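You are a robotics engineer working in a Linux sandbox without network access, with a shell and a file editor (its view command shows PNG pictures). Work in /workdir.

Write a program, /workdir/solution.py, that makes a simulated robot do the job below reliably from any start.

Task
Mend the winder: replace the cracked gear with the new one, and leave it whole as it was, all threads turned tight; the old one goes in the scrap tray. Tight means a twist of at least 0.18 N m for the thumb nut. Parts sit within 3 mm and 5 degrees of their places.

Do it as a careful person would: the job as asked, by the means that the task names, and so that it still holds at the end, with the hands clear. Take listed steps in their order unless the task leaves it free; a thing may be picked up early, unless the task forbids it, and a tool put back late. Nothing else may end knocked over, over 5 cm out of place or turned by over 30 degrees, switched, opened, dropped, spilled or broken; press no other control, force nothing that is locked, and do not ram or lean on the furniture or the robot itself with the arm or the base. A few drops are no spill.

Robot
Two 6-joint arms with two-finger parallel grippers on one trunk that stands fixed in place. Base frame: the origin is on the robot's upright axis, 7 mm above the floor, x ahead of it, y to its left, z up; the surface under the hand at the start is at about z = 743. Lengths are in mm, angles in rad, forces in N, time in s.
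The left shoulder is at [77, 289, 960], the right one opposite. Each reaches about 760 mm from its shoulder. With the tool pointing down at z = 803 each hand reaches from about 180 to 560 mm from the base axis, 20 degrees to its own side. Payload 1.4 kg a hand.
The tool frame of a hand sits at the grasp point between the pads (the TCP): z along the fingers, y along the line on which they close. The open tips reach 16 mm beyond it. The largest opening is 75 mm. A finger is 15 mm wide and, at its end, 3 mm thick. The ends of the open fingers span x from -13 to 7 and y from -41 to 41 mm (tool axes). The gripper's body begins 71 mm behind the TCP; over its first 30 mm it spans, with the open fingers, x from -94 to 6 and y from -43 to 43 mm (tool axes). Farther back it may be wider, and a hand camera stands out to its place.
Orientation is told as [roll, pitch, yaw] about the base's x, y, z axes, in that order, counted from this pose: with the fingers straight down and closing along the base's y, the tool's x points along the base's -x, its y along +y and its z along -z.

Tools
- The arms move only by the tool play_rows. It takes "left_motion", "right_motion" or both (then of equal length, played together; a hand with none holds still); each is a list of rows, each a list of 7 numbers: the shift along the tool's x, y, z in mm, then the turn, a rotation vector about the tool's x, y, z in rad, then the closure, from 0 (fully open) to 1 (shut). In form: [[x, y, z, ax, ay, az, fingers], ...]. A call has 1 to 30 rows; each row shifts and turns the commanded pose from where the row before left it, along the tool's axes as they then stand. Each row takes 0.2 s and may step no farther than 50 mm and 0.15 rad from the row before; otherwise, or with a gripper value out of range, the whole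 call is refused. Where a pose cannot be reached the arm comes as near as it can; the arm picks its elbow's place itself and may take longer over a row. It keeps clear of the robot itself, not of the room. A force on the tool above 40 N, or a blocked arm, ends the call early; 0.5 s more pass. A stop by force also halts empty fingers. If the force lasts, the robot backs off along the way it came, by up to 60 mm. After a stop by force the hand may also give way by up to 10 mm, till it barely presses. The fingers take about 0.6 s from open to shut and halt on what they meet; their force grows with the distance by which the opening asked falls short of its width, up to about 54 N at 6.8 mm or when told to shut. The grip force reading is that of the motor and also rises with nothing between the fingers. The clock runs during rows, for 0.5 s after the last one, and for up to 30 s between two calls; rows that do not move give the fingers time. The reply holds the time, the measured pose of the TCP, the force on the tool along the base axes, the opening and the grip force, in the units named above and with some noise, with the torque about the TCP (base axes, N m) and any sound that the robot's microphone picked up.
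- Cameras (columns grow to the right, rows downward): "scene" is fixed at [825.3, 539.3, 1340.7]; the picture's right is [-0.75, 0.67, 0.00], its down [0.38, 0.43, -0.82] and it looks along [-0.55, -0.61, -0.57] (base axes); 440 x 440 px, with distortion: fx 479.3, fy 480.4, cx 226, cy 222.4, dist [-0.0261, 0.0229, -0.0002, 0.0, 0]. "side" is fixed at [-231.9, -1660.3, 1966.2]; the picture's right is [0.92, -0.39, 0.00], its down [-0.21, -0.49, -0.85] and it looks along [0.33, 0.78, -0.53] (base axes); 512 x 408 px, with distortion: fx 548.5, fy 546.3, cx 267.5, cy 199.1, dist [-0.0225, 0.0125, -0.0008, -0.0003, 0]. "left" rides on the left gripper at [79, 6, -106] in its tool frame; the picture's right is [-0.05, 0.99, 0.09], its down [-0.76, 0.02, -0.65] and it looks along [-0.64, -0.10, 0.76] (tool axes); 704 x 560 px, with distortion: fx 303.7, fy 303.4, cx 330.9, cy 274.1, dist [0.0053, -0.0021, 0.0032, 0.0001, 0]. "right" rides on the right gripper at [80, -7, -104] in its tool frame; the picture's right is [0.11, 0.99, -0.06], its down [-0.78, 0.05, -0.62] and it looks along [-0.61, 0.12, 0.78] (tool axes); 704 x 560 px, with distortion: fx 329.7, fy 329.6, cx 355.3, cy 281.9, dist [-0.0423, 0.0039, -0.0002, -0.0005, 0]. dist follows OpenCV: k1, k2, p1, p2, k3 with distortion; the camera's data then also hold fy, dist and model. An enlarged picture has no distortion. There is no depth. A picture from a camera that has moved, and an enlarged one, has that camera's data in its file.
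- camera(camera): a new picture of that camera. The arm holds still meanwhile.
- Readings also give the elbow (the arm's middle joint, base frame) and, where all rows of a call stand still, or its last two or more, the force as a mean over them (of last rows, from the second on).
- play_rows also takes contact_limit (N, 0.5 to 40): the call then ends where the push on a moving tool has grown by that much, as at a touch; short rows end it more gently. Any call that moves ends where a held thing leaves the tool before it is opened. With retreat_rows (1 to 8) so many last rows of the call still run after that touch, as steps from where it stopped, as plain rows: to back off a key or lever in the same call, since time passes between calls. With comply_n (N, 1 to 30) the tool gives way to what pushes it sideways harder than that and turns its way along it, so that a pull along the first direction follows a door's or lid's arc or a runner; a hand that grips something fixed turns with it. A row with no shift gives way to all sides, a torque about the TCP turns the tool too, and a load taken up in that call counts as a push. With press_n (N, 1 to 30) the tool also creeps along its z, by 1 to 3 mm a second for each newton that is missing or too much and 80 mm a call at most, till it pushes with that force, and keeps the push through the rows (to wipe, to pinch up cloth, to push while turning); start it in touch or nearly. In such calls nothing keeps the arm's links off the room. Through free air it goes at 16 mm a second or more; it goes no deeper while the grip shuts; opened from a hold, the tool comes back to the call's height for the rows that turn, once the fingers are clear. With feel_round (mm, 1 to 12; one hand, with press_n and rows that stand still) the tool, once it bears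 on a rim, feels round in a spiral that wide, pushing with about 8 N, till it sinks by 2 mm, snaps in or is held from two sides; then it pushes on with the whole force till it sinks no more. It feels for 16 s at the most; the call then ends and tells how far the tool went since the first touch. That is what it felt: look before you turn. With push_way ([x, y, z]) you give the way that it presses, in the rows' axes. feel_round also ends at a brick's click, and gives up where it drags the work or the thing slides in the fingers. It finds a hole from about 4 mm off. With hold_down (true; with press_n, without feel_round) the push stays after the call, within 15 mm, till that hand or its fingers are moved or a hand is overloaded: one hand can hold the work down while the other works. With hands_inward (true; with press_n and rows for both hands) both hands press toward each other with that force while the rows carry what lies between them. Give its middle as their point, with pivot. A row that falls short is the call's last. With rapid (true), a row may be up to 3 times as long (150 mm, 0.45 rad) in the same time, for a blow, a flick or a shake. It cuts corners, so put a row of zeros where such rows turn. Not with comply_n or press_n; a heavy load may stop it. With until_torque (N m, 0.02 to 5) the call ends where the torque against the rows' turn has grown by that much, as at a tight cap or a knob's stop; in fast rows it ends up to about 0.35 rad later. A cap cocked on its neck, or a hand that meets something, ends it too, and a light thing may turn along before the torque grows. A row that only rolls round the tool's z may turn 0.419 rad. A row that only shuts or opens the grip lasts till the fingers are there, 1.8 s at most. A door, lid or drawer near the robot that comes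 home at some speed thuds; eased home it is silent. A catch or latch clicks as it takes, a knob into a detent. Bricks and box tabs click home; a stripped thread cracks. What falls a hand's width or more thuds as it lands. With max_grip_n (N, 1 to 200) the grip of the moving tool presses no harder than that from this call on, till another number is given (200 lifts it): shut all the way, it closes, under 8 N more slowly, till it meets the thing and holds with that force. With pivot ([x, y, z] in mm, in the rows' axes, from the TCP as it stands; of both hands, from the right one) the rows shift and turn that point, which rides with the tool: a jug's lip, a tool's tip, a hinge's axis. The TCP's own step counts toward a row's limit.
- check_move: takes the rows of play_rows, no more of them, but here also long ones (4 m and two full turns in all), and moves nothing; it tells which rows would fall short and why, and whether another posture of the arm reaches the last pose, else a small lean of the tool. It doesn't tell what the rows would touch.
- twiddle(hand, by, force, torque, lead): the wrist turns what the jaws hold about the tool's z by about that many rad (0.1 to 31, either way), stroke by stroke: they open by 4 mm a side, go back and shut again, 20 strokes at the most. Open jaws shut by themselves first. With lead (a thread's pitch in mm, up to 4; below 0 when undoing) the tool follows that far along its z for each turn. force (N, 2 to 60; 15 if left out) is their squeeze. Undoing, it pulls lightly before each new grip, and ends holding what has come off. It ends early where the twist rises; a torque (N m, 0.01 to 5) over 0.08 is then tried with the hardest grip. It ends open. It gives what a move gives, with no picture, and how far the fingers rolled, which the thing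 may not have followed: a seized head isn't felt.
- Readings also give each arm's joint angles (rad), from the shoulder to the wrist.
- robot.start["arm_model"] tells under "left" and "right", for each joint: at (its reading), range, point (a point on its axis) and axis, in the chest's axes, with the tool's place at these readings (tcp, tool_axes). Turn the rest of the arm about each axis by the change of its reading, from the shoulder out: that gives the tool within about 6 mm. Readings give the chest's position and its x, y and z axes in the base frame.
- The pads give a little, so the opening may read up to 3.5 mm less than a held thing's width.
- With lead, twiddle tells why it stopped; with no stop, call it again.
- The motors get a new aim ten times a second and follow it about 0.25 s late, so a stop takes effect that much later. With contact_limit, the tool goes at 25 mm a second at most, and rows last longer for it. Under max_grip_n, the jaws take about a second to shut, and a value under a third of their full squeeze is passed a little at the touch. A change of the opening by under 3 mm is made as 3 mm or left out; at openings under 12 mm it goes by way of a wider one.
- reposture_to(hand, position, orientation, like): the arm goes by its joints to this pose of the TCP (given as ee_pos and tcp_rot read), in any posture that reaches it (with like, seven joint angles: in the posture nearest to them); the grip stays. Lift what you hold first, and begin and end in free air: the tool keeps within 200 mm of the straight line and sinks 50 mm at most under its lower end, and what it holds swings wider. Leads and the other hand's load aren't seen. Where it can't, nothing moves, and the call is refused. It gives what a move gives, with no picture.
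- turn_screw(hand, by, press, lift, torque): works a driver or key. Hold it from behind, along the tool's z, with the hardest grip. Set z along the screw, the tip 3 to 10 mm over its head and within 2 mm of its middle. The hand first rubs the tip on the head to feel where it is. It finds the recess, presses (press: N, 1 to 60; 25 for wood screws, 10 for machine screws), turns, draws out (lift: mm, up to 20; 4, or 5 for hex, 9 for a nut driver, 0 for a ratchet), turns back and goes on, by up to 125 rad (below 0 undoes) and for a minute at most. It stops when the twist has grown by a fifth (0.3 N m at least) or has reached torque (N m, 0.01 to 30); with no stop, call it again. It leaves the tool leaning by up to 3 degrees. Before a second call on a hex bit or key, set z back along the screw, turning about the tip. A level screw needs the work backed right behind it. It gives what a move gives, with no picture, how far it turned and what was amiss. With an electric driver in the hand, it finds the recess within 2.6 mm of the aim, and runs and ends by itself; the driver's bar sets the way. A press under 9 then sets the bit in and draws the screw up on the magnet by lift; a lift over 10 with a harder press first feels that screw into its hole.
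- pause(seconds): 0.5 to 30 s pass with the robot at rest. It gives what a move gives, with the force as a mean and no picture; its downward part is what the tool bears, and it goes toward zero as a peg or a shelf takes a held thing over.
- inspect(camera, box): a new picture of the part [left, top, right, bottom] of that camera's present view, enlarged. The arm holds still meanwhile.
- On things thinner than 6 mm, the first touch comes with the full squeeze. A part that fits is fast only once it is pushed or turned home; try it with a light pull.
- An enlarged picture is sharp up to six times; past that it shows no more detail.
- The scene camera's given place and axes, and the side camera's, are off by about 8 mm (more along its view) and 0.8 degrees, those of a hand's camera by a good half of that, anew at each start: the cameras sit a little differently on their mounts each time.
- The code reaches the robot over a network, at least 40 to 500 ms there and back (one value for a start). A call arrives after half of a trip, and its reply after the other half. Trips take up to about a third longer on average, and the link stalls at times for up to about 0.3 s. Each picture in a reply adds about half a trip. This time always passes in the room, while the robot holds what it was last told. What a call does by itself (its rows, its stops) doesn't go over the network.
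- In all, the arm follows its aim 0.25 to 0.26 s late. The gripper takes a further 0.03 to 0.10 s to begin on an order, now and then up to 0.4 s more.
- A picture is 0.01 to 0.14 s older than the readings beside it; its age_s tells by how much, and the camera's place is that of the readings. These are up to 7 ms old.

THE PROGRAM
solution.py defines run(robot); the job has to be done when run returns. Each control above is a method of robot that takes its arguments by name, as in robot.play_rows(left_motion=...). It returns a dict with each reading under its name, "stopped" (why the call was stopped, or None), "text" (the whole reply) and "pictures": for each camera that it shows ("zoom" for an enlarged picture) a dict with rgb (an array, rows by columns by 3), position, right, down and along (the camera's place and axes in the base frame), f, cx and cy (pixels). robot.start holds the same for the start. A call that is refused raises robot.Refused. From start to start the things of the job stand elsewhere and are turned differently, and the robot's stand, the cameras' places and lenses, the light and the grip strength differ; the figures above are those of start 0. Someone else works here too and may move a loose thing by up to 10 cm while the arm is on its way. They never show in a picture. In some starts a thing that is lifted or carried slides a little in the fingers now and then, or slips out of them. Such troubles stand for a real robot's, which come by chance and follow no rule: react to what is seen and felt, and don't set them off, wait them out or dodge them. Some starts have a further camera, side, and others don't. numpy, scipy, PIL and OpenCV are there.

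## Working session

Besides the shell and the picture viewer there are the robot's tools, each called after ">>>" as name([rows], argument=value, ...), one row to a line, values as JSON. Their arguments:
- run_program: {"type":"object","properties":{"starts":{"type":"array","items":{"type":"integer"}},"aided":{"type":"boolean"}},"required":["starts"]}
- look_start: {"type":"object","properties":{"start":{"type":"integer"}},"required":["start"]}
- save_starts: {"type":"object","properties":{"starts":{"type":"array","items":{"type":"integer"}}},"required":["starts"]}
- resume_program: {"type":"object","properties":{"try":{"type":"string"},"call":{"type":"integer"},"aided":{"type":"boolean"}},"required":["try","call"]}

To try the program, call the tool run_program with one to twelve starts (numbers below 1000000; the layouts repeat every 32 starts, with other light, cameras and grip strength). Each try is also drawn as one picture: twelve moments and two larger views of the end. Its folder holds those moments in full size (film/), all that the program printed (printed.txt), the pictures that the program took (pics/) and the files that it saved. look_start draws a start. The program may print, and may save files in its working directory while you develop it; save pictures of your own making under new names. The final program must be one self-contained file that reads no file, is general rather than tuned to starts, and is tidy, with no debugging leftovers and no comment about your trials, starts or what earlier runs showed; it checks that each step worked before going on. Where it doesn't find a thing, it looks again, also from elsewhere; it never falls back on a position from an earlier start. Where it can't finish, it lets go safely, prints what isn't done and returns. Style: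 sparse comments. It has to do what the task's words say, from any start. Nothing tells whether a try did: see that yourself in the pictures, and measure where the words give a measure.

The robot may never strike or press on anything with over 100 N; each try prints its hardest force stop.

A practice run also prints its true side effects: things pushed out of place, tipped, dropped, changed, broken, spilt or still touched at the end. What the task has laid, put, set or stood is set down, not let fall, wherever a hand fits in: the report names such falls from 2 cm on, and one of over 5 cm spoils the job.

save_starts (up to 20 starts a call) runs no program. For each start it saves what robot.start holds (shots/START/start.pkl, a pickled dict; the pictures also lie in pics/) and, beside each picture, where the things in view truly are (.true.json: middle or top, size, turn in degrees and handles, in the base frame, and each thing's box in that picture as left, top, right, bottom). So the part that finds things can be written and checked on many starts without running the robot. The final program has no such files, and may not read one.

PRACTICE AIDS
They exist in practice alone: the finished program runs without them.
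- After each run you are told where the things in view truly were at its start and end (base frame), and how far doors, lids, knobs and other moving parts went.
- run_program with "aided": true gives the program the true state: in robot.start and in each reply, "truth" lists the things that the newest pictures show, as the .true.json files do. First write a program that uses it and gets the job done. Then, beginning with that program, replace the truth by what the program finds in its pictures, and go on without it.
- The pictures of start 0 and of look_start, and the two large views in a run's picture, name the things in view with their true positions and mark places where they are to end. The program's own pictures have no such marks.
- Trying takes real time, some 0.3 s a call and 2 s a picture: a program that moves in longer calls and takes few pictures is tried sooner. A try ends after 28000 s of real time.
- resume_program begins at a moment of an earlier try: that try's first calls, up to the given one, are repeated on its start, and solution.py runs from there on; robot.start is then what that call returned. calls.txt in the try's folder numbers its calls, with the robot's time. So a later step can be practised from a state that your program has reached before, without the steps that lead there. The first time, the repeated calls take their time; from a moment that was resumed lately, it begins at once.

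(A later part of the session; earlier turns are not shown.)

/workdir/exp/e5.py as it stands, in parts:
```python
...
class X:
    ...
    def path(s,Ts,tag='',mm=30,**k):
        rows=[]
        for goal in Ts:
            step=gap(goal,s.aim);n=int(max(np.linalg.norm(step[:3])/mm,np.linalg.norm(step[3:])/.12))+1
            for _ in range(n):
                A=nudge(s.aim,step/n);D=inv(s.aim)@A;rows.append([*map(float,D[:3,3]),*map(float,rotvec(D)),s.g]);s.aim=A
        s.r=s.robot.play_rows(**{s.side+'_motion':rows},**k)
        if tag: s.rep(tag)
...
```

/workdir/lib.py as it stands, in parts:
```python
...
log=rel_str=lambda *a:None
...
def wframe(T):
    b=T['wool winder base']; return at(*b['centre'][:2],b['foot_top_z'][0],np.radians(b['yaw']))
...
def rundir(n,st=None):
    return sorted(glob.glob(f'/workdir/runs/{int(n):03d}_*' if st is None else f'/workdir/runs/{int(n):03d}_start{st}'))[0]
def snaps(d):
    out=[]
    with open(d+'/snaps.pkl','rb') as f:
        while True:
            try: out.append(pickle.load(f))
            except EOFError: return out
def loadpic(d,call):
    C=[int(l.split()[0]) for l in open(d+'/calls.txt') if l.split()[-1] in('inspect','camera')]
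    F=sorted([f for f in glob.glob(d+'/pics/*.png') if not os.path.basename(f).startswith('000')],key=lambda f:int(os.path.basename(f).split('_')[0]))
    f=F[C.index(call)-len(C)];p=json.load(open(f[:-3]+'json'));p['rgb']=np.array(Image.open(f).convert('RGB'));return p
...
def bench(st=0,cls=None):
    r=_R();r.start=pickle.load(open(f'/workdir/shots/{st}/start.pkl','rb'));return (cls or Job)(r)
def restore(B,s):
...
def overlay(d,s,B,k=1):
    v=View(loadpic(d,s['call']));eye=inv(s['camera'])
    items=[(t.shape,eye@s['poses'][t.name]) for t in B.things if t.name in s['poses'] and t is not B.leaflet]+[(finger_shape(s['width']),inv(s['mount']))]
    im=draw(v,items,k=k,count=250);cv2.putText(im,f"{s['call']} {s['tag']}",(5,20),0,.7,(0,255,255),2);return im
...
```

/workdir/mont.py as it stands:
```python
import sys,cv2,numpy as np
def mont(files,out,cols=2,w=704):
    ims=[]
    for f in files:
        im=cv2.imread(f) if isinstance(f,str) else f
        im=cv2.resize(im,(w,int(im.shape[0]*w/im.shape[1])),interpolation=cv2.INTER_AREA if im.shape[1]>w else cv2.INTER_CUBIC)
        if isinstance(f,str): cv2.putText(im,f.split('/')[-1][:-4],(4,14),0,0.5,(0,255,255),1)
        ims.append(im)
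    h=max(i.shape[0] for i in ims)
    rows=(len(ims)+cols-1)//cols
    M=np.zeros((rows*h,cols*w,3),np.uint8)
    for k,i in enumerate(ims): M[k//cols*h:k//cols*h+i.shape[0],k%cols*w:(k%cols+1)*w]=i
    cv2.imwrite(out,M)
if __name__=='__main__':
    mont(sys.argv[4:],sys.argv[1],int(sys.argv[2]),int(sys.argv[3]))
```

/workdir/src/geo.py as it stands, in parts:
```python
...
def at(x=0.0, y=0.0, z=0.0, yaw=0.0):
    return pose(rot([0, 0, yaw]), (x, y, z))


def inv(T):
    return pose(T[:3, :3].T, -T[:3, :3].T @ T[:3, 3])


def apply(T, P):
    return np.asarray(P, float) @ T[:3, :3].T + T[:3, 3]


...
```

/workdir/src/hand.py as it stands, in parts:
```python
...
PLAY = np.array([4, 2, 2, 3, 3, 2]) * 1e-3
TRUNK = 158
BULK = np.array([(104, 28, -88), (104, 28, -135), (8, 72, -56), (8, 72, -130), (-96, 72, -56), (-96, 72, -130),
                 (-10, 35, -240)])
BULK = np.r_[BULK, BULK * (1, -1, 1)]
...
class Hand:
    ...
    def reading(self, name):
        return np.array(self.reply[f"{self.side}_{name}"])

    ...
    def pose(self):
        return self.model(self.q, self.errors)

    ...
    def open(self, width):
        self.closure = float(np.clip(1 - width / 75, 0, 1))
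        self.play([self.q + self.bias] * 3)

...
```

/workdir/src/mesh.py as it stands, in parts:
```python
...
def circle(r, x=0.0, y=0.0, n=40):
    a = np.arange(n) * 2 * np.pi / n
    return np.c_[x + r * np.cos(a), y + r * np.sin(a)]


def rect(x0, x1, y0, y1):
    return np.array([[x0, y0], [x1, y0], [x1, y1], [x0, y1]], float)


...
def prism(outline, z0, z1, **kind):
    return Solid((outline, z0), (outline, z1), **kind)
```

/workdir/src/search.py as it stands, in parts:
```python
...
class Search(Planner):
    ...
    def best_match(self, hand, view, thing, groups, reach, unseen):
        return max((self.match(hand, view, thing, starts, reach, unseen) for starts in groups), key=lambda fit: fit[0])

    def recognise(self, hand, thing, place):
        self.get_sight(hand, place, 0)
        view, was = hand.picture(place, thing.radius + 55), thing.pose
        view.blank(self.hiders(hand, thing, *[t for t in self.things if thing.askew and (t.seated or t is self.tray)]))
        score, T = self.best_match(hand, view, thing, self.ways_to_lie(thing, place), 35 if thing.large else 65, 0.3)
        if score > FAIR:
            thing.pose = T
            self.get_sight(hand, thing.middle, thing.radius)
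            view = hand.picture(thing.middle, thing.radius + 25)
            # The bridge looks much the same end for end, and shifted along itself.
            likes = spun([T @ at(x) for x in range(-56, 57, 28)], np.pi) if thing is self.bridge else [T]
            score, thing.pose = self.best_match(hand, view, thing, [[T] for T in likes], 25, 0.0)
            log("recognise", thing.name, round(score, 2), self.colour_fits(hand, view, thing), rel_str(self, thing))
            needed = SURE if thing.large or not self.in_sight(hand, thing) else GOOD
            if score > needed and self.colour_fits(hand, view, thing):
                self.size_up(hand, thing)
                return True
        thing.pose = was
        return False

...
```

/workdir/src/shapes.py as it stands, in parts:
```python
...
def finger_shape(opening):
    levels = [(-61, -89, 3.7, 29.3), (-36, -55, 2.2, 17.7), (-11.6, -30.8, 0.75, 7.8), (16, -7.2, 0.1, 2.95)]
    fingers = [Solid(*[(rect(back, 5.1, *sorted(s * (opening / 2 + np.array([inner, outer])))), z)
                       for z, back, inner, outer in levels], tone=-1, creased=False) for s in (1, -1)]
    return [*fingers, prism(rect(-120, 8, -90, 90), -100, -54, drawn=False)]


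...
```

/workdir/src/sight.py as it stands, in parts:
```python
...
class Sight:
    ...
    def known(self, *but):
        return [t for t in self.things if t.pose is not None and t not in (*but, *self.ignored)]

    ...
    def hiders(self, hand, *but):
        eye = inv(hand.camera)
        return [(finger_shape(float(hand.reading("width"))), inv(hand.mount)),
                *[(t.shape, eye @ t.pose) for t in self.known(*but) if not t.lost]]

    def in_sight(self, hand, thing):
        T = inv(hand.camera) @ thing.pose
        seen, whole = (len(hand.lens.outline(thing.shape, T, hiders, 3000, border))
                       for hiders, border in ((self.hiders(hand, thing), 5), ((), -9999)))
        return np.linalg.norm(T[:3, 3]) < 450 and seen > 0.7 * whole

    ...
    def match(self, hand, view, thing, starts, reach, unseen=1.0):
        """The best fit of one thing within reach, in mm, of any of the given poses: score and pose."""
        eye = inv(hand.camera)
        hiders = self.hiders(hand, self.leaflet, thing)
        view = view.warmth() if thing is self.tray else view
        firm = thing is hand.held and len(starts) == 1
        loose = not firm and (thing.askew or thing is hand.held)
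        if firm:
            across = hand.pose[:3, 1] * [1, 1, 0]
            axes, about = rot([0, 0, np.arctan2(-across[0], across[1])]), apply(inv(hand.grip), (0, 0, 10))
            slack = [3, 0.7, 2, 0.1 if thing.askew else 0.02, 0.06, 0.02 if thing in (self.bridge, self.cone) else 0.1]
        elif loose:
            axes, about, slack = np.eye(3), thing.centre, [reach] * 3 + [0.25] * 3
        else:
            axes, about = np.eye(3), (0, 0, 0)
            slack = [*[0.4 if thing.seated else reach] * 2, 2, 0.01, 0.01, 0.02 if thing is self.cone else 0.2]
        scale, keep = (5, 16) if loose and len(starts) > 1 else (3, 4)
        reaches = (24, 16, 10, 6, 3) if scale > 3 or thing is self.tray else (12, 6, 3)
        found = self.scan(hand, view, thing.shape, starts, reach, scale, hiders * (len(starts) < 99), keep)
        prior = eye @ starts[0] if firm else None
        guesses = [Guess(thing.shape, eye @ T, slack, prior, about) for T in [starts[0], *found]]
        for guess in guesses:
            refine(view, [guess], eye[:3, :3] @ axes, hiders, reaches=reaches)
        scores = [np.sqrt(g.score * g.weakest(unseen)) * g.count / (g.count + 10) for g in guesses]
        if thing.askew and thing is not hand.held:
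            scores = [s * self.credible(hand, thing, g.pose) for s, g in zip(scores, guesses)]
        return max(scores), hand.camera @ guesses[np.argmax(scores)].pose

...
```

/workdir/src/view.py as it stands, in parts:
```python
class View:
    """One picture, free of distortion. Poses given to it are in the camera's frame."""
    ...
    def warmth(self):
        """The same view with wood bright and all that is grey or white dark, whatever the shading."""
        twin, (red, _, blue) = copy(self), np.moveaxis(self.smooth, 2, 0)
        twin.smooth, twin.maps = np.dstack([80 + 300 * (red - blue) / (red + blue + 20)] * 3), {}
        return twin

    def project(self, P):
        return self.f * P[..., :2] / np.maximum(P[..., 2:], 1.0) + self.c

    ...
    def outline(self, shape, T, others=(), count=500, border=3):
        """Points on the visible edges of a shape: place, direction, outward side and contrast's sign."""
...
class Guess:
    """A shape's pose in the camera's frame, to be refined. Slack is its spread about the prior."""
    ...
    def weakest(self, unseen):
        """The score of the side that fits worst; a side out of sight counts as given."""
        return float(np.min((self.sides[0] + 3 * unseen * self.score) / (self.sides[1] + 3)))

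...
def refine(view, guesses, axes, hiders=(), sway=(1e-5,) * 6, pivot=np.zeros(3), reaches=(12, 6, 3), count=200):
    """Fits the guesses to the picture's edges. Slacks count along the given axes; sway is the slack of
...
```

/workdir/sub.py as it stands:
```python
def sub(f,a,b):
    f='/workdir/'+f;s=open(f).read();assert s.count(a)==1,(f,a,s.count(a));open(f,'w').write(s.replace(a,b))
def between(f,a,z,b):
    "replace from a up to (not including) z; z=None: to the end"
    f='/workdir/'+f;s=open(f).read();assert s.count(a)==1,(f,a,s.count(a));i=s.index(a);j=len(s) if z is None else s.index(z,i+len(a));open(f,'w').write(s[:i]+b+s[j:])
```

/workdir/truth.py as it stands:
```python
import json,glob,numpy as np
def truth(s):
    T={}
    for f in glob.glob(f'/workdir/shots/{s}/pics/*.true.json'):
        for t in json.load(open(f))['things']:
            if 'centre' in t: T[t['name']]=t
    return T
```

View /tmp/m.png

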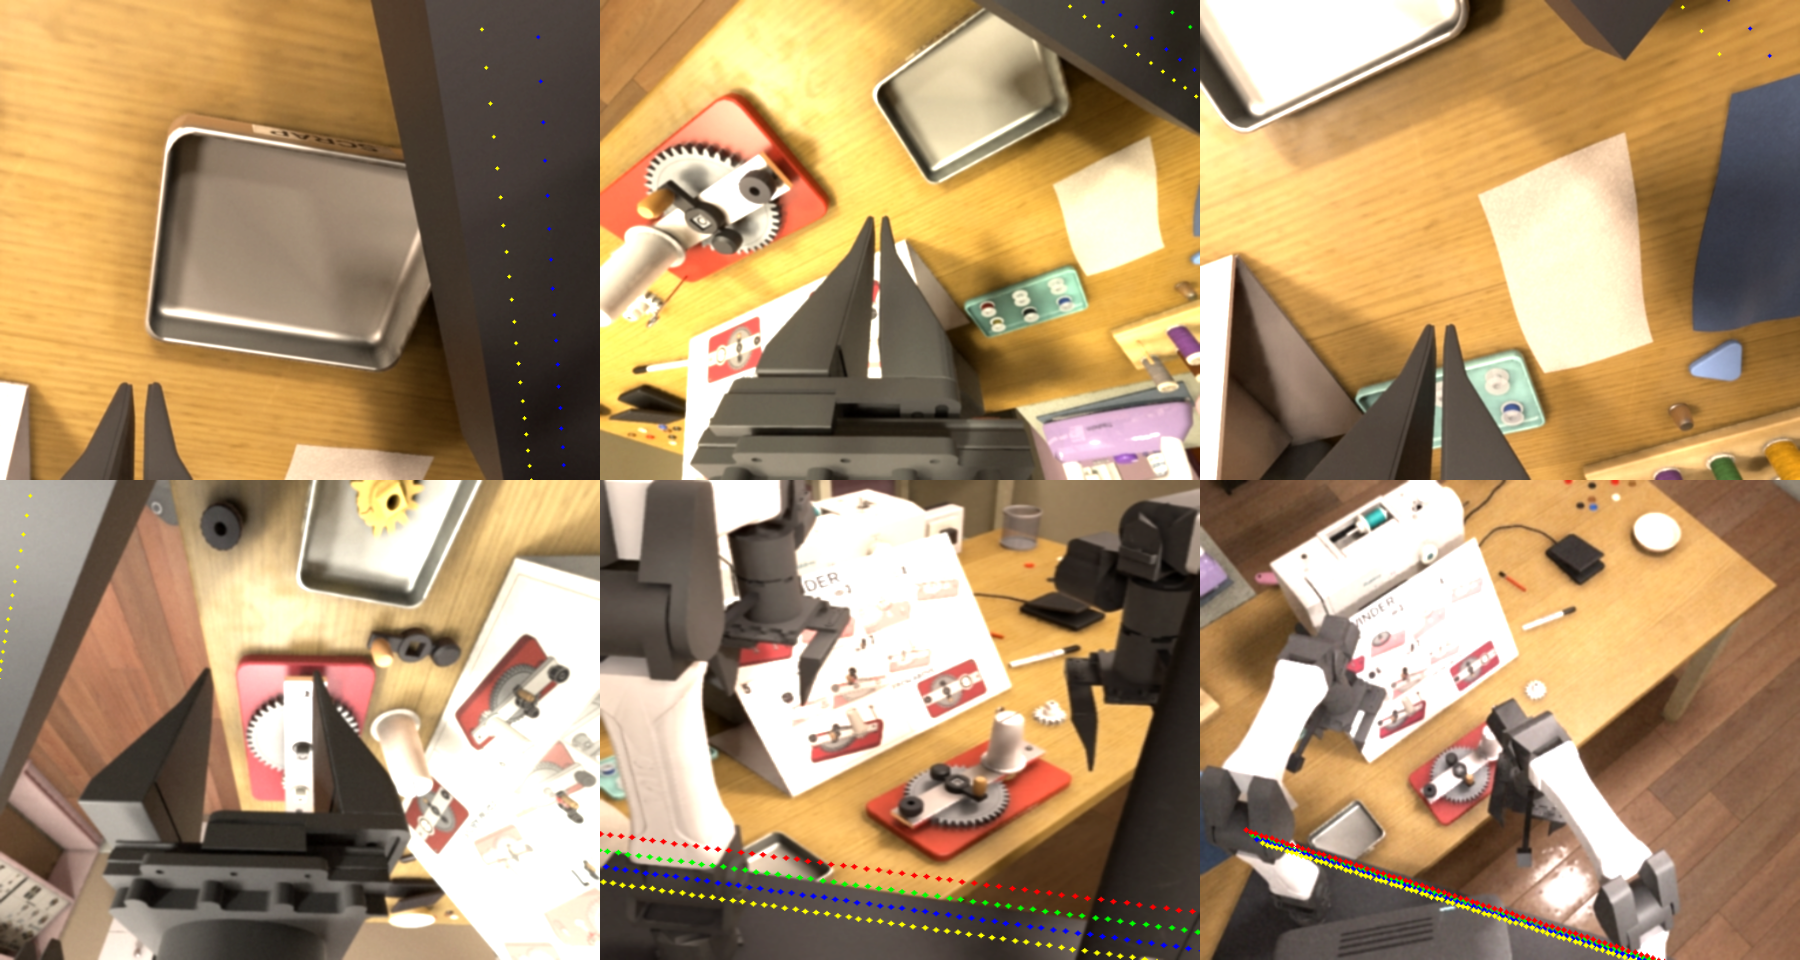

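```bash
cd /workdir && cat > /tmp/beam2.py <<'E'
from lib import *
ims=[]
for run,st in ((42,92),(37,20),(37,148),(42,119),(42,124),(37,52)):
    d=rundir(run,st);best=[]
    for s in snaps(d):
        eye=inv(s['camera'])
        try: v=View(loadpic(d,s['call']))
        except Exception: continue
        P=apply(eye,np.linspace((145,-420,850),(145,420,850),85));u=v.project(P)
        n=np.sum((P[:,2]>10)&np.all((u>0)&(u<v.size),1));best.append((n,s['call'],v,eye))
        if len(best)>45: break
    n,c,v,eye=max(best,key=lambda b:b[0]);print(run,st,n,c,inv(eye)[:3,3])
    im=np.clip(v.rgb[...,::-1]*1.6,0,255).astype(np.uint8).copy()
    for (x,z,c) in ((150,880,(0,255,0)),(150,850,(255,0,0)),(150,820,(0,0,255)),(150,790,(0,255,255))):
        P=apply(eye,np.linspace((x,-420,z),(x,420,z),85))
        for u,p in zip(v.project(P),P):
            if p[2]>10: cv2.circle(im,(int(u[0]),int(u[1])),2,c,-1)
    ims.append(cv2.resize(im,(600,480)))
cv2.imwrite('/tmp/m.png',np.vstack([np.hstack(ims[:3]),np.hstack(ims[3:])]))
E
./py /tmp/beam2.py; grep -h "recognise scrap" runs/03[2-9]_*/log.txt runs/04[0-2]_*/log.txt | awk '{print $5,$6}' | sort | uniq -c | sort -k2 -n | awk '{printf "%s:%s:%s ", $2,$3,$1}'
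```

```text
42 92 4 25 [ 189.59  150.65 1024.47]
37 20 0 8 [ 250.07  306.49 1094.59]
37 148 0 8 [ 234.67  255.61 1081.98]
42 119 13 28 [ 196.4   239.04 1034.73]
42 124 5 26 [ 186.87  147.83 1029.72]
37 52 0 8 [ 213.    290.94 1091.6 ]
0.0:True:20 0.01:True:2 0.02:True:1 0.02:False:2 0.03:False:1 0.06:False:1 0.06:True:1 0.07:True:1 0.08:True:1 0.09:True:1 0.15:True:1 0.16:True:1 0.17:True:1 0.19:True:1 0.23:True:2 0.34:False:1 0.35:True:1 0.35:False:3 0.47:True:1 0.54:True:1 0.58:True:1 0.6:True:1 0.61:True:1 0.62:True:1 0.63:True:1 0.69:True:1 0.71:True:1 0.73:True:1 0.75:True:2 0.76:True:2 0.77:True:6 0.79:True:1 0.8:True:1 0.81:True:3 0.82:True:5 0.84:True:6 0.85:True:6 0.86:True:12 0.87:True:11 0.88:True:8 0.89:True:2 0.91:True:4 0.92:True:1 
```

View /tmp/m.png

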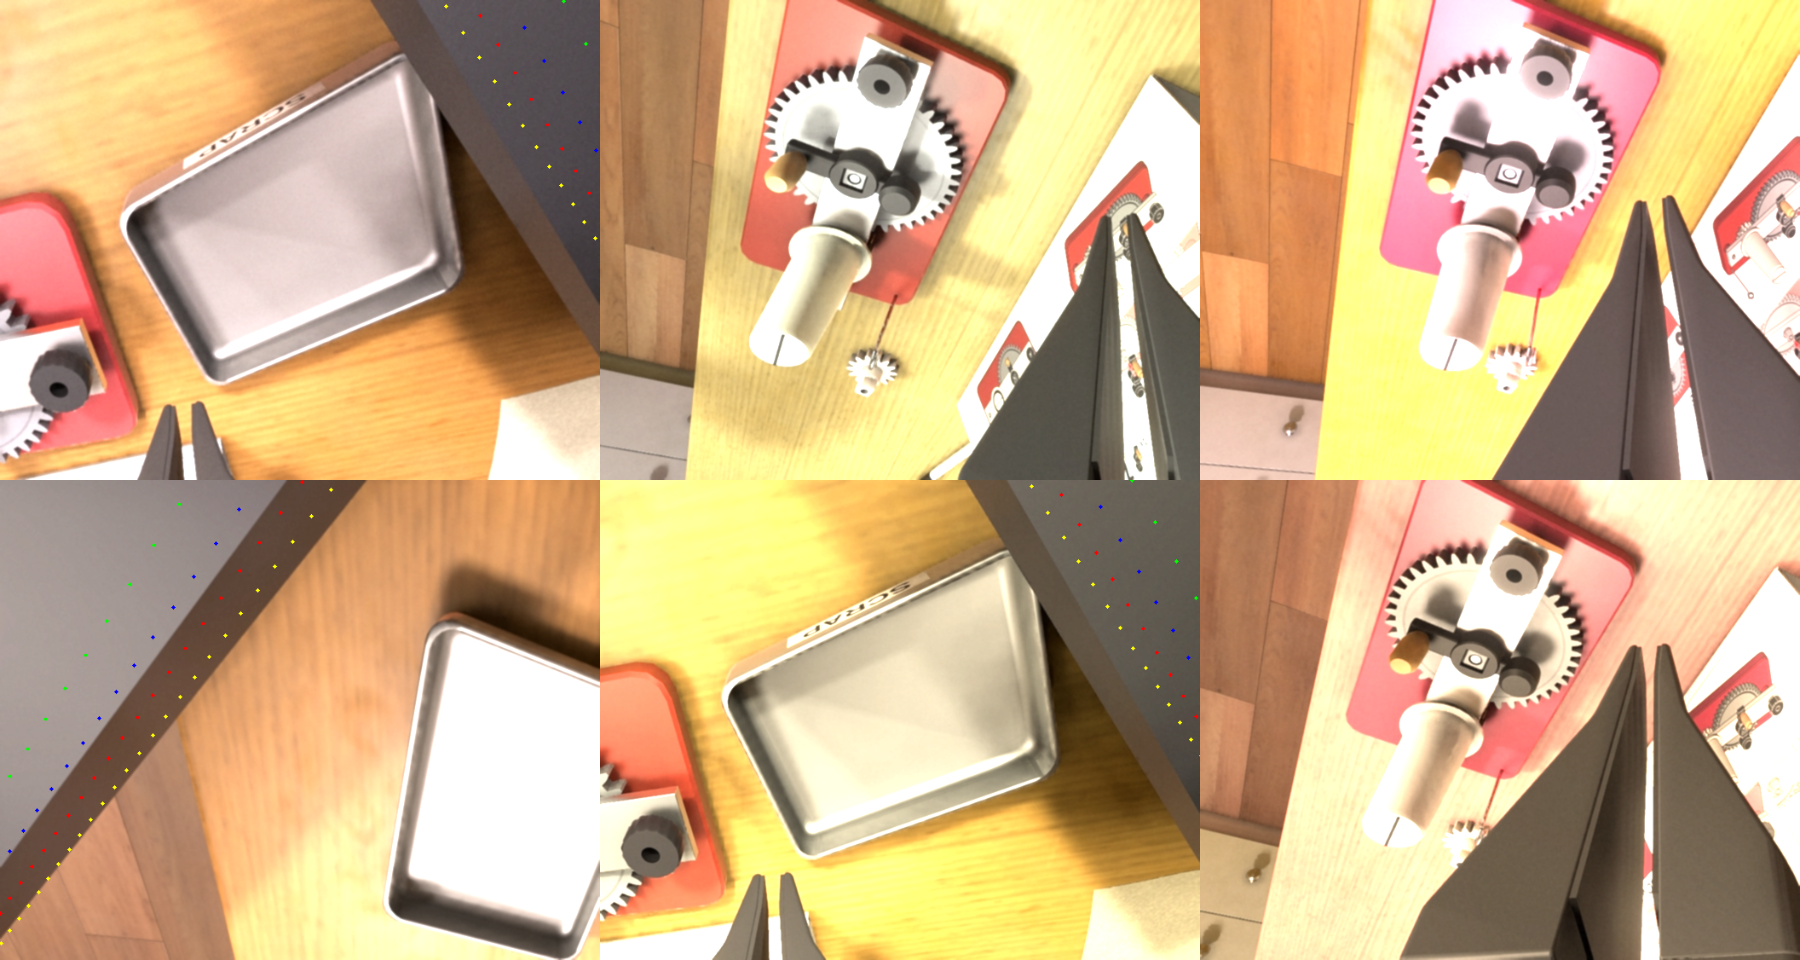

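```bash
cd /workdir && cp -r src old/src39b 2>/dev/null; cat src/mesh.py | sed -n 1,50p; cat > /tmp/trays.py <<'E'
from lib import *
import sys
PLATE=[prism(rect(0,TRUNK+4,-420,420),810,860)]
B=bench(0);out=[]
ds=sorted(glob.glob('runs/03[2-9]_*')+glob.glob('runs/04[0-2]_*'))[int(sys.argv[1])::2]
for d in ds:
    if not os.path.exists(d+'/snaps.pkl') or not os.path.exists(d+'/log.txt'): continue
    L={int(l.split(']')[0][1:]):l for l in open(d+'/log.txt') if 'recognise scrap' in l}
    for s in snaps(d):
        if s['tag']!='rec scrap tray' or s['call'] not in L: continue
        l=L[s['call']];import re
        m=re.search(r'(\S+) (True|False) \[(.*?)\] y(\S+)',l);p=list(map(float,m[3].split()))
        h=restore(B,s);T=B.base.pose@at(*p,np.radians(float(m[4])));B.tray.pose=T
        try: v0=View(loadpic(d,s['call']))
        except Exception: continue
        v=v0.warmth();eye=inv(s['camera'])
        hid=[(finger_shape(s['width']),inv(s['mount'])),(PLATE,eye)]+[(t.shape,eye@t.pose) for t in B.known(B.leaflet,B.tray) if not t.lost]
        g=Guess(B.tray.shape,eye@T,[25,25,2,.01,.01,.2]);refine(v,[g],eye[:3,:3],hid,reaches=(10,6,3))
        seen,whole=(len(h.lens.outline(B.tray.shape,g.pose,hh,3000,b)) for hh,b in ((hid,5),((),-9999)))
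        t=s['truth'].get('scrap tray');err=np.linalg.norm(np.array(t['centre'][:2])-apply(wframe(s['truth']),p)[:2]) if t else 999
        print(d[5:],s['call'],m[1],m[2],'err %.0f raw %.2f s0 %.2f s1 %.2f frac %.2f'%(err,g.score,np.sqrt(g.score*g.weakest(0)),np.sqrt(g.score*g.weakest(1)),seen/max(whole,1)),flush=True)
E
(./py /tmp/trays.py 0 > /tmp/t0.txt 2>&1 &  ./py /tmp/trays.py 1 > /tmp/t1.txt 2>&1; wait); cat /tmp/t0.txt /tmp/t1.txt | awk '$3<0.76' | sort -k12 -n | head -70
```

```text
def unit(v):
    return v / np.maximum(np.linalg.norm(v, axis=-1, keepdims=True), 1e-9)


class Solid:
    """A stack of level outlines, kept as edges (ends and both face normals) and triangles."""

    def __init__(self, *levels, tone=0, drawn=True, creased=True):
        R = np.array([np.c_[o, np.full(len(o), float(z))] for o, z in levels])
        nxt = np.roll(R, -1, 1)
        up = np.tile([0.0, 0, 1], (1, R.shape[1], 1))
        side = unit(np.cross(nxt[1:] - R[:-1], R[1:] - nxt[:-1]))
        N = np.concatenate([-up if len(R) > 1 else up, side, up])
        level = np.stack([R, nxt, N[:-1], N[1:]], 2)
        rising = np.stack([R[:-1], R[1:], np.roll(side, 1, 1), side], 2)
        self.edges = np.concatenate([level, rising]).reshape(-1, 4, 3)
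        self.sharp = (np.sum(self.edges[:, 2] * self.edges[:, 3], 1) < 0.8) & creased | (len(R) == 1)
        mid = np.broadcast_to(R.mean(1, keepdims=True), R.shape)
        faces = [(R[:-1], nxt[:-1], nxt[1:]), (R[:-1], nxt[1:], R[1:])]
        if len(R) > 1:
            faces += [(mid[:1], nxt[:1], R[:1]), (mid[-1:], R[-1:], nxt[-1:])]
        self.faces = np.concatenate([np.stack(f, 2) for f in faces]).reshape(-1, 3, 3)
        self.low, self.high = R.min((0, 1)), R.max((0, 1))
        self.tone, self.drawn = tone, drawn

    def hides(self, eye, P):
        rays = P - eye
        with np.errstate(divide="ignore", invalid="ignore"):
            t0, t1 = (self.low - eye) / rays, (self.high - eye) / rays
        near = np.minimum(t0, t1).max(1) < np.minimum(np.maximum(t0, t1).min(1), 1)
        if not near.any() or not len(self.faces):
            return np.zeros(len(P), bool)
        F = self.faces - eye
        normals = np.cross(F, np.roll(F, -1, 1))
        volume = np.sum(normals[:, 0] * F[:, 2], 1)
        front = volume < -1e-6
        k = (normals[front] / volume[front, None, None]) @ rays[near].T
        near[near] = ((k.min(1) >= 0) & (k.sum(1) > 1.001)).any(0)
        return near


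def circle(r, x=0.0, y=0.0, n=40):
    a = np.arange(n) * 2 * np.pi / n
    return np.c_[x + r * np.cos(a), y + r * np.sin(a)]


def rect(x0, x1, y0, y1):
    return np.array([[x0, y0], [x1, y0], [x1, y1], [x0, y1]], float)
032_start204 46 0.02 True err 13 raw 0.37 s0 0.02 s1 0.07 frac 1.00
039_start60 27 0.02 False err 292 raw 0.41 s0 0.02 s1 0.07 frac 1.00
040_start60 27 0.02 False err 292 raw 0.41 s0 0.02 s1 0.07 frac 1.00
032_start204 31 0.06 False err 280 raw 0.40 s0 0.04 s1 0.08 frac 1.00
040_start92 131 0.03 False err 296 raw 0.41 s0 0.03 s1 0.08 frac 1.00
040_start92 77 0.35 False err 293 raw 0.68 s0 0.35 s1 0.38 frac 0.75
039_start28 94 0.35 False err 290 raw 0.79 s0 0.36 s1 0.39 frac 1.00
040_start92 79 0.34 False err 294 raw 0.68 s0 0.37 s1 0.39 frac 0.75
040_start92 81 0.35 False err 296 raw 0.80 s0 0.35 s1 0.39 frac 1.00
037_start309 24 0.35 True err 275 raw 0.68 s0 0.37 s1 0.47 frac 0.75
040_start28 95 0.0 True err 24 raw 0.76 s0 0.00 s1 0.50 frac 0.63
034_start53 24 0.47 True err 276 raw 0.66 s0 0.52 s1 0.63 frac 0.66
039_start212 49 0.6 True err 5 raw 0.72 s0 0.61 s1 0.63 frac 0.89
037_start20 22 0.54 True err 217 raw 0.70 s0 0.56 s1 0.66 frac 0.69
039_start212 51 0.63 True err 5 raw 0.74 s0 0.64 s1 0.66 frac 0.89
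039_start212 26 0.61 True err 3 raw 0.90 s0 0.57 s1 0.67 frac 0.65
039_start212 29 0.58 True err 3 raw 0.90 s0 0.60 s1 0.69 frac 0.65
036_start116 26 0.62 True err 1 raw 0.92 s0 0.62 s1 0.71 frac 0.68
037_start148 25 0.69 True err 2 raw 0.82 s0 0.70 s1 0.72 frac 0.80
042_start124 26 0.71 True err 1 raw 0.86 s0 0.73 s1 0.74 frac 1.00
034_start20 26 0.73 True err 1 raw 0.89 s0 0.75 s1 0.78 frac 0.87
042_start92 25 0.75 True err 1 raw 0.89 s0 0.76 s1 0.78 frac 1.00
040_start28 74 0.15 True err 2 raw 0.93 s0 0.09 s1 0.80 frac 0.97
037_start52 26 0.75 True err 2 raw 0.93 s0 0.77 s1 0.82 frac 0.83
039_start28 73 0.23 True err 2 raw 0.94 s0 0.16 s1 0.82 frac 0.97
039_start28 32 0.17 True err 2 raw 0.94 s0 0.17 s1 0.86 frac 0.99
032_start204 24 0.16 True err 1 raw 0.93 s0 0.14 s1 0.88 frac 0.90
032_start204 26 0.08 True err 1 raw 0.93 s0 0.09 s1 0.88 frac 0.90
032_start268 69 0.19 True err 1 raw 0.93 s0 0.25 s1 0.88 frac 0.91
032_start204 28 0.07 True err 1 raw 0.94 s0 0.07 s1 0.89 frac 0.90
032_start204 73 0.06 True err 0 raw 0.93 s0 0.03 s1 0.89 frac 0.88
032_start268 25 0.01 True err 2 raw 0.93 s0 0.01 s1 0.90 frac 0.82
032_start204 71 0.09 True err 0 raw 0.95 s0 0.09 s1 0.91 frac 0.89
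032_start268 27 0.01 True err 2 raw 0.94 s0 0.00 s1 0.92 frac 0.82
040_start28 32 0.23 True err 1 raw 0.95 s0 0.17 s1 0.92 frac 0.98
040_start92 90 0.0 True err 2 raw 0.95 s0 0.00 s1 0.93 frac 0.66
040_start92 108 0.0 True err 3 raw 0.96 s0 0.00 s1 0.94 frac 0.62
040_start92 128 0.0 True err 2 raw 0.95 s0 0.00 s1 0.94 frac 0.59
040_start92 27 0.0 True err 3 raw 0.96 s0 0.00 s1 0.94 frac 0.64
040_start92 92 0.0 True err 2 raw 0.95 s0 0.00 s1 0.94 frac 0.66
040_start92 25 0.0 True err 3 raw 0.96 s0 0.00 s1 0.95 frac 0.64
040_start92 73 0.0 True err 1 raw 0.96 s0 0.00 s1 0.95 frac 0.66
039_start28 24 0.0 True err 1 raw 0.97 s0 0.00 s1 0.96 frac 0.99
039_start28 26 0.0 True err 1 raw 0.96 s0 0.00 s1 0.96 frac 0.99
039_start28 76 0.0 True err 2 raw 0.96 s0 0.00 s1 0.96 frac 0.76
039_start28 88 0.0 True err 2 raw 0.96 s0 0.00 s1 0.96 frac 0.77
039_start28 90 0.0 True err 2 raw 0.96 s0 0.00 s1 0.96 frac 0.77
040_start28 24 0.0 True err 1 raw 0.97 s0 0.00 s1 0.96 frac 0.99
040_start28 26 0.0 True err 1 raw 0.97 s0 0.00 s1 0.96 frac 0.99
040_start28 88 0.0 True err 2 raw 0.97 s0 0.00 s1 0.96 frac 0.76
040_start28 91 0.0 True err 3 raw 0.97 s0 0.00 s1 0.96 frac 0.76
040_start92 113 0.0 True err 2 raw 0.96 s0 0.00 s1 0.96 frac 0.62
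039_start60 24 0.0 True err 1 raw 0.98 s0 0.00 s1 0.97 frac 0.64
040_start60 24 0.0 True err 1 raw 0.98 s0 0.00 s1 0.97 frac 0.65
```

```bash
cd /workdir && cat > /tmp/v.py <<'E'
from lib import *
import re
B=bench(0);ims=[]
for r,st,c in ((37,20,22),(34,53,24),(37,309,24),(39,212,49),(39,212,26),(40,28,95)):
    d=rundir(r,st);l=[l for l in open(d+'/log.txt') if 'recognise scrap' in l and l.startswith(f'[{c}]')][0]
    s=[s for s in snaps(d) if s['call']==c][0];h=restore(B,s)
    m=re.search(r'(\S+) (True|False) \[(.*?)\] y(\S+)',l);p=list(map(float,m[3].split()))
    s['poses']['scrap tray']=B.base.pose@at(*p,np.radians(float(m[4])))
    ims.append(cv2.resize(overlay(d,s,B,2),(600,480),interpolation=cv2.INTER_AREA))
cv2.imwrite('/tmp/m.png',np.vstack([np.hstack(ims[:3]),np.hstack(ims[3:])]))
E
./py /tmp/v.py;  cat /tmp/t0.txt /tmp/t1.txt | awk '$3>=0.76' | sort -k8 -n | head -8
```

```text
039_start57 23 0.86 True err 2 raw 0.83 s0 0.72 s1 0.73 frac 1.00
037_start20 25 0.77 True err 1 raw 0.89 s0 0.80 s1 0.83 frac 0.87
039_start28 105 0.77 True err 2 raw 0.89 s0 0.82 s1 0.83 frac 0.99
040_start28 110 0.77 True err 2 raw 0.89 s0 0.82 s1 0.83 frac 0.99
034_start51 24 0.84 True err 2 raw 0.90 s0 0.86 s1 0.87 frac 0.97
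036_start20 26 0.8 True err 1 raw 0.90 s0 0.82 s1 0.84 frac 0.88
036_start84 26 0.77 True err 1 raw 0.90 s0 0.79 s1 0.82 frac 0.82
040_start94 26 0.82 True err 4 raw 0.90 s0 0.85 s1 0.86 frac 0.95
```

View /tmp/m.png

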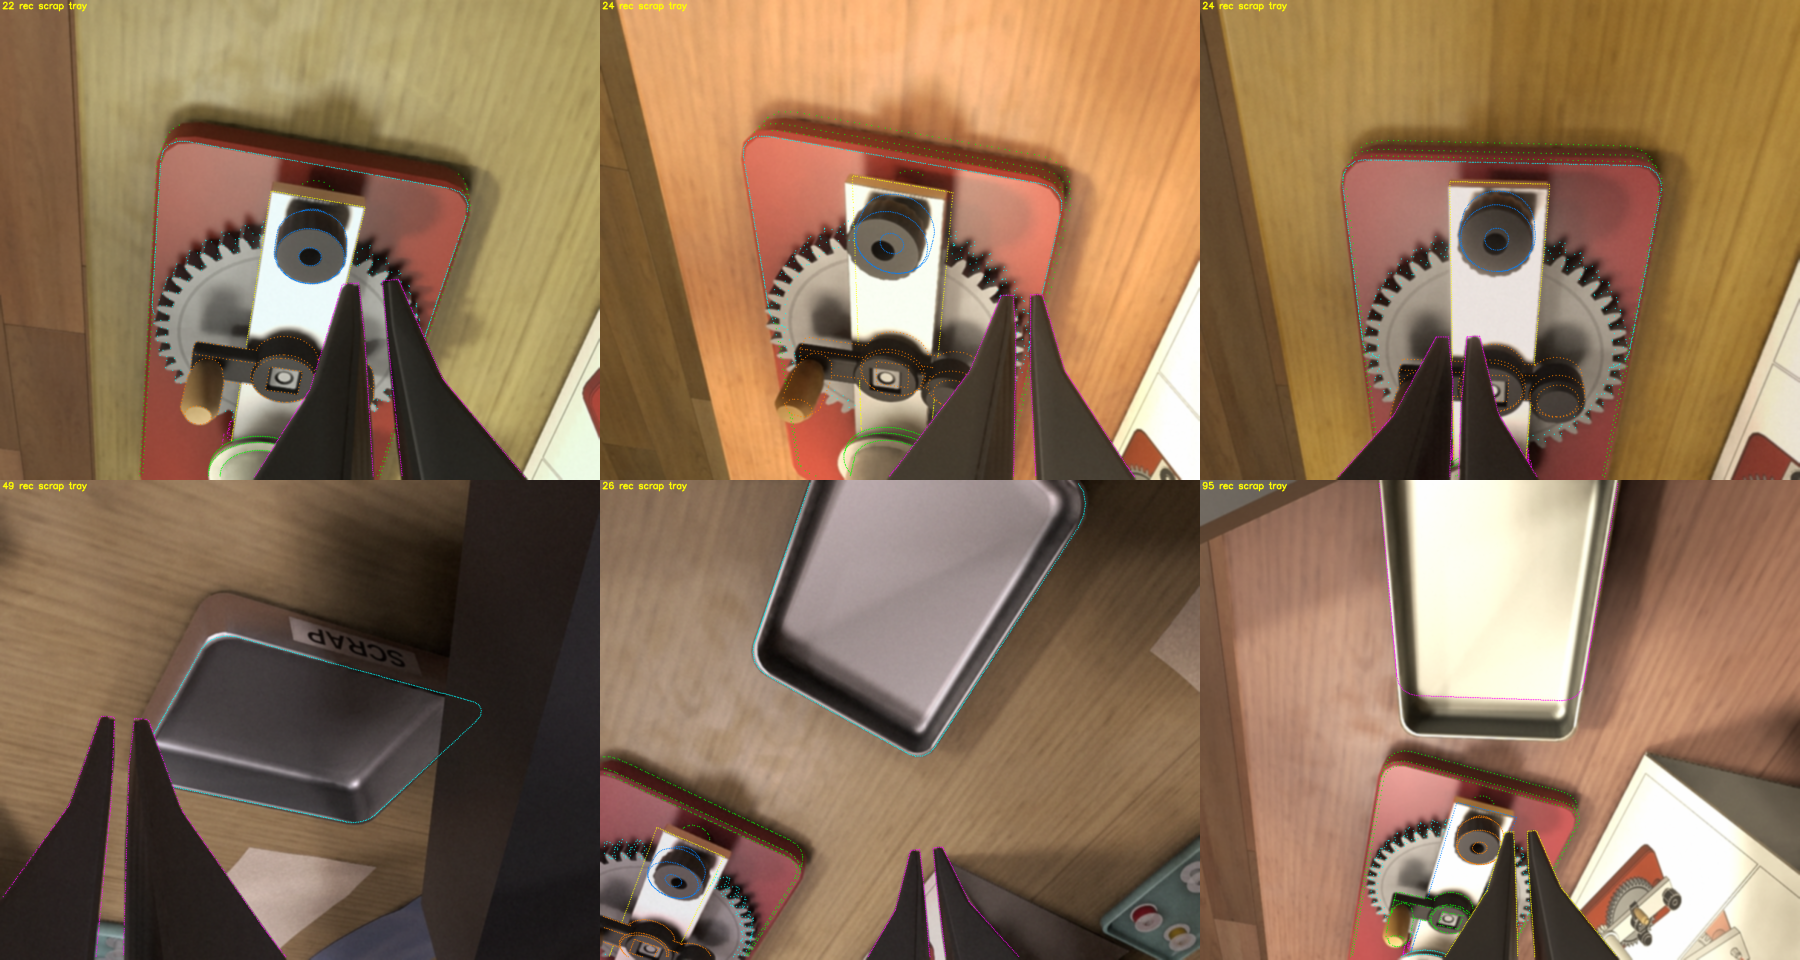

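```bash
cd /workdir && cat > /tmp/e.py <<'E'
from sub import *
sub('src/sight.py','''        return [(finger_shape(float(hand.reading("width"))), inv(hand.mount)),
''','''        return [(finger_shape(float(hand.reading("width"))), inv(hand.mount)), (BODY, eye),
''')
sub('src/sight.py','''    def in_sight(self, hand, thing):''','''    def in_sight(self, hand, thing, share=0.7):''')
sub('src/sight.py','''seen > 0.7 * whole''','''seen > share * whole''')
sub('src/sight.py','''        if thing.askew and thing is not hand.held:
''','''        if thing is self.tray or thing.askew and thing is not hand.held:
''')
sub('src/hand.py','''TRUNK = 158
''','''TRUNK = 158
BODY = [prism(rect(0, TRUNK + 4, -420, 420), 790, 860)]
''')
sub('src/search.py','''            score, thing.pose = self.best_match(hand, view, thing, [[T] for T in likes], 25, 0.0)
''','''            unseen = 0.6 if thing is self.tray and self.in_sight(hand, thing, 0.55) else 0.0
            score, thing.pose = self.best_match(hand, view, thing, [[T] for T in likes], 25, unseen)
''')
E
./py /tmp/e.py; cat exp/mc.py
```

```text
# offline Monte Carlo of the planner: mixed layouts, things moved at random.  mc.py x first last [chance]
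from lib import *
SCENES=[];FAR=float(os.environ.get("FAR",0))
for d in sorted(glob.glob('/workdir/runs/02[4678]_*'))[::-1]:
    F=sorted(glob.glob(d+'/ck_*.pkl'),key=lambda f:int(f.split('_')[-1][:-4]))
    if len(F)>1 and int(d.split('start')[-1])%32 not in [s for s,_ in SCENES]: SCENES.append((int(d.split('start')[-1])%32,F[:2]))
def warp(m,D):
    M=np.c_[D[:2,:2],(D[:2,:2]@(0,-900)+D[:2,3]+(0,900))/2]
    return cv2.warpAffine(m.astype(np.uint8),M,m.shape[::-1],flags=cv2.INTER_NEAREST,borderMode=cv2.BORDER_REPLICATE)>0
def scene(seed):
    rng=np.random.default_rng(seed)
    while True:
        st,f=SCENES[seed%len(SCENES)];c,c2=(pickle.load(open(x,'rb')) for x in f);B=bench(st)
        for k in('new gear','scrap tray'): c['things'][k]=c2['things'][k]
        W=c['things']['winder'][0];D=nudge(np.eye(4),np.r_[rng.normal(0,(25,45)),0,0,0,rng.normal(0,0.3)],W[:3,3])
        for t in B.things:
            T=c['things'][t.name][0];t.pose=None if T is None else D@T
        for h,x in zip(B.hands,c['hands']): h.errors=x['errors']
        B.top,B.bare=warp(c['extra']['top'],D),warp(c['extra']['bare'],D)
        B.bare|=B.top&(Terrain(B.known(B.leaflet),0,14).grid>0)
        if not 355<B.base.pose[0,3]<520 or B.top[450,90]: continue
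        if FAR: seed+=1
        far=[np.linalg.norm((t.pose[:3,3]-h.chain.foot)[:2]) for t,h in zip((B.tray,B.new),B.hands)]
        if FAR<max(far) and far[0]<690 and far[1]<660 and abs(yaw_of(B.base.pose)+1.57)<.87 and min(B.tray.pose[0,3],B.new.pose[0,3])>230: return B,rng,st
def shove(B,thing,rng):
    ter=Terrain(B.known(thing),B.table,6)
    for _ in range(100):
        a=rng.uniform(0,7);T=at(*rng.uniform(50,100)*np.array([np.cos(a),np.sin(a)]))@thing.pose
        P=apply(T,thing.points);u,v=Terrain.cells(P).T
        if ter.grid[v,u].max()<B.table+1 and B.top[v,u].all(): thing.pose=T;return True
def simulate(seed,chance):
    B,rng,st=scene(seed);t0=time.time();out=[f'{seed} s{st} '+str([int(np.linalg.norm((t.pose[:3,3]-h.chain.foot)[:2])) for t,h in zip((B.tray,B.new),B.hands)])];left=[3]
    def desc(p): return f"{p.hand.side[0]}{np.degrees(tilt_of(p.grasp@pose(DOWN))):.0f}"+(f"@{p.grasp[0,3]:.0f}" if abs(p.grasp[0,3])>18 else "")
    def pick(thing,plan):
        if left[0] and B.stands(thing) and rng.random()<chance and shove(B,thing,rng):
            left[0]-=1;out.append('MOVE '+thing.name[:5]);raise Mishap('moved')
        out.append(thing.name[:5]+' '+desc(plan));plan.hand.held=thing;thing.seated=False;plan.hand.grip=inv(plan.grasp)
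        if hasattr(plan,'jaws'):
            thing.jaws=plan.jaws
            if plan.jaws!=thing.handles[0].jaws(): out[-1]+=f'*{plan.jaws[0]}'
    def put(hand,goal,seated=False):
        t=hand.held
        if tilt_of(goal)>.1: out.append('TILT');goal=at(*goal[:2,3],B.table,yaw_of(goal))
        t.pose=goal;t.seated=seated;hand.held=None
        if t is B.bridge and not seated: out[-1]+=' '+str(d6(inv(B.base.pose)@goal)[[0,1,5]].round().astype(int))
    def unscrew():
        B.ready_nut() if hasattr(B,'ready_nut') else None
        h,g,lo,hi=B.stroke();out.append(f'stroke {h.side[0]} {hi-lo:.1f}');h.held=B.nut;h.grip=inv(at(yaw=hi)@g);B.nut.seated=False
    def screw_on():
        B.bring(B.nut,B.seats(B.nut),B.start_nut);h,g,lo,hi=B.stroke();out.append(f'stroke {h.side[0]} {hi-lo:.1f}')
    B.pick=pick;B.set_down=B.scrap=put;B.fit=B.start_nut=lambda h,g:put(h,g,True);B.unscrew=unscrew;B.screw_on=screw_on
    B.robot.Refused=ZeroDivisionError;B.lookouts=lambda *a:iter(B.hands);B.watch=B.square_up=B.look_round=B.look=lambda *a:None
    try:
        for name,*step in B.steps()[1:-2]: B.persist(*step)
    except Trouble as e: out.append('!!!'+str(e));picture(B,f'/tmp/mc{seed}.png')
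    print(' | '.join(out),f't{time.time()-t0:.0f}',flush=True)
    return B
def picture(B,f):
    im=np.dstack([B.bare*120+B.top*60]*3).astype(np.uint8)
    for k,t in enumerate(B.known()):
        u,v=Terrain.cells(apply(t.pose,t.points)).T;im[v,u]=[(0,0,255),(0,255,0),(255,0,0),(0,255,255),(255,0,255),(255,255,0)][k%6]
    for h in B.hands: cv2.circle(im,tuple(int(x) for x in Terrain.cells(h.chain.foot)),5,(255,255,255),-1)
    im=np.ascontiguousarray(im.transpose(1,0,2)[380:20:-1,700:150:-1]);cv2.putText(im,f[5:-4],(5,20),0,.7,(0,255,255),2);cv2.imwrite(f,im)
if len(sys.argv)>3:
    for seed in range(int(sys.argv[2]),int(sys.argv[3])): simulate(seed,float(sys.argv[4]))
```

```bash
cd /workdir && sed -i "s#sorted(glob.glob('/workdir/runs/02\[4678\]_\*'))\[::-1\]#sorted(glob.glob('/workdir/runs/02[4678]_*')+glob.glob('/workdir/runs/0[34]*'))[::-1]#; s/B=bench(st)$/B=bench(0)/" exp/mc.py && grep -n "bench(\|glob.glob('/w" exp/mc.py | cut -c1-170; (timeout 560 ./py exp/mc.py x 0 60 0.35 > /tmp/mcA.txt 2>&1 & timeout 560 ./py exp/mc.py x 60 120 0.35 > /tmp/mcB.txt 2>&1; wait); cat /tmp/mcA.txt /tmp/mcB.txt | wc -l; cat /tmp/mcA.txt /tmp/mcB.txt | grep -o "MOVE ....." | sort | uniq -c; grep -h '!!!\|Error' /tmp/mcA.txt /tmp/mcB.txt | awk '{print $1,$2, substr($0,length($0)-130)}' | head -30
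```

```text
4:for d in sorted(glob.glob('/workdir/runs/02[4678]_*')+glob.glob('/workdir/runs/0[34]*'))[::-1]:
13:        st,f=SCENES[seed%len(SCENES)];c,c2=(pickle.load(open(x,'rb')) for x in f);B=bench(0)
43
     18 MOVE bridg
     14 MOVE cone 
     14 MOVE crank
     28 MOVE new g
     17 MOVE thumb
4 s29 bridg l0 [-280  -16  -15] | bridg l26 | thumb l26 | stroke l 3.2 | crank l26 | MOVE cone | !!!there is no room to move the cone t35
61 s2 4 | new g r17 | bridg r9 | thumb l17 | stroke r 3.2 | MOVE crank | crank l26 | MOVE cone | !!!there is no room to move the cone t38
73 s22 r26 | new g r26 | MOVE bridg | MOVE bridg | bridg r0@-90*38 [272 -34 143] | MOVE bridg | !!!there is no room to move the bridge t43
```

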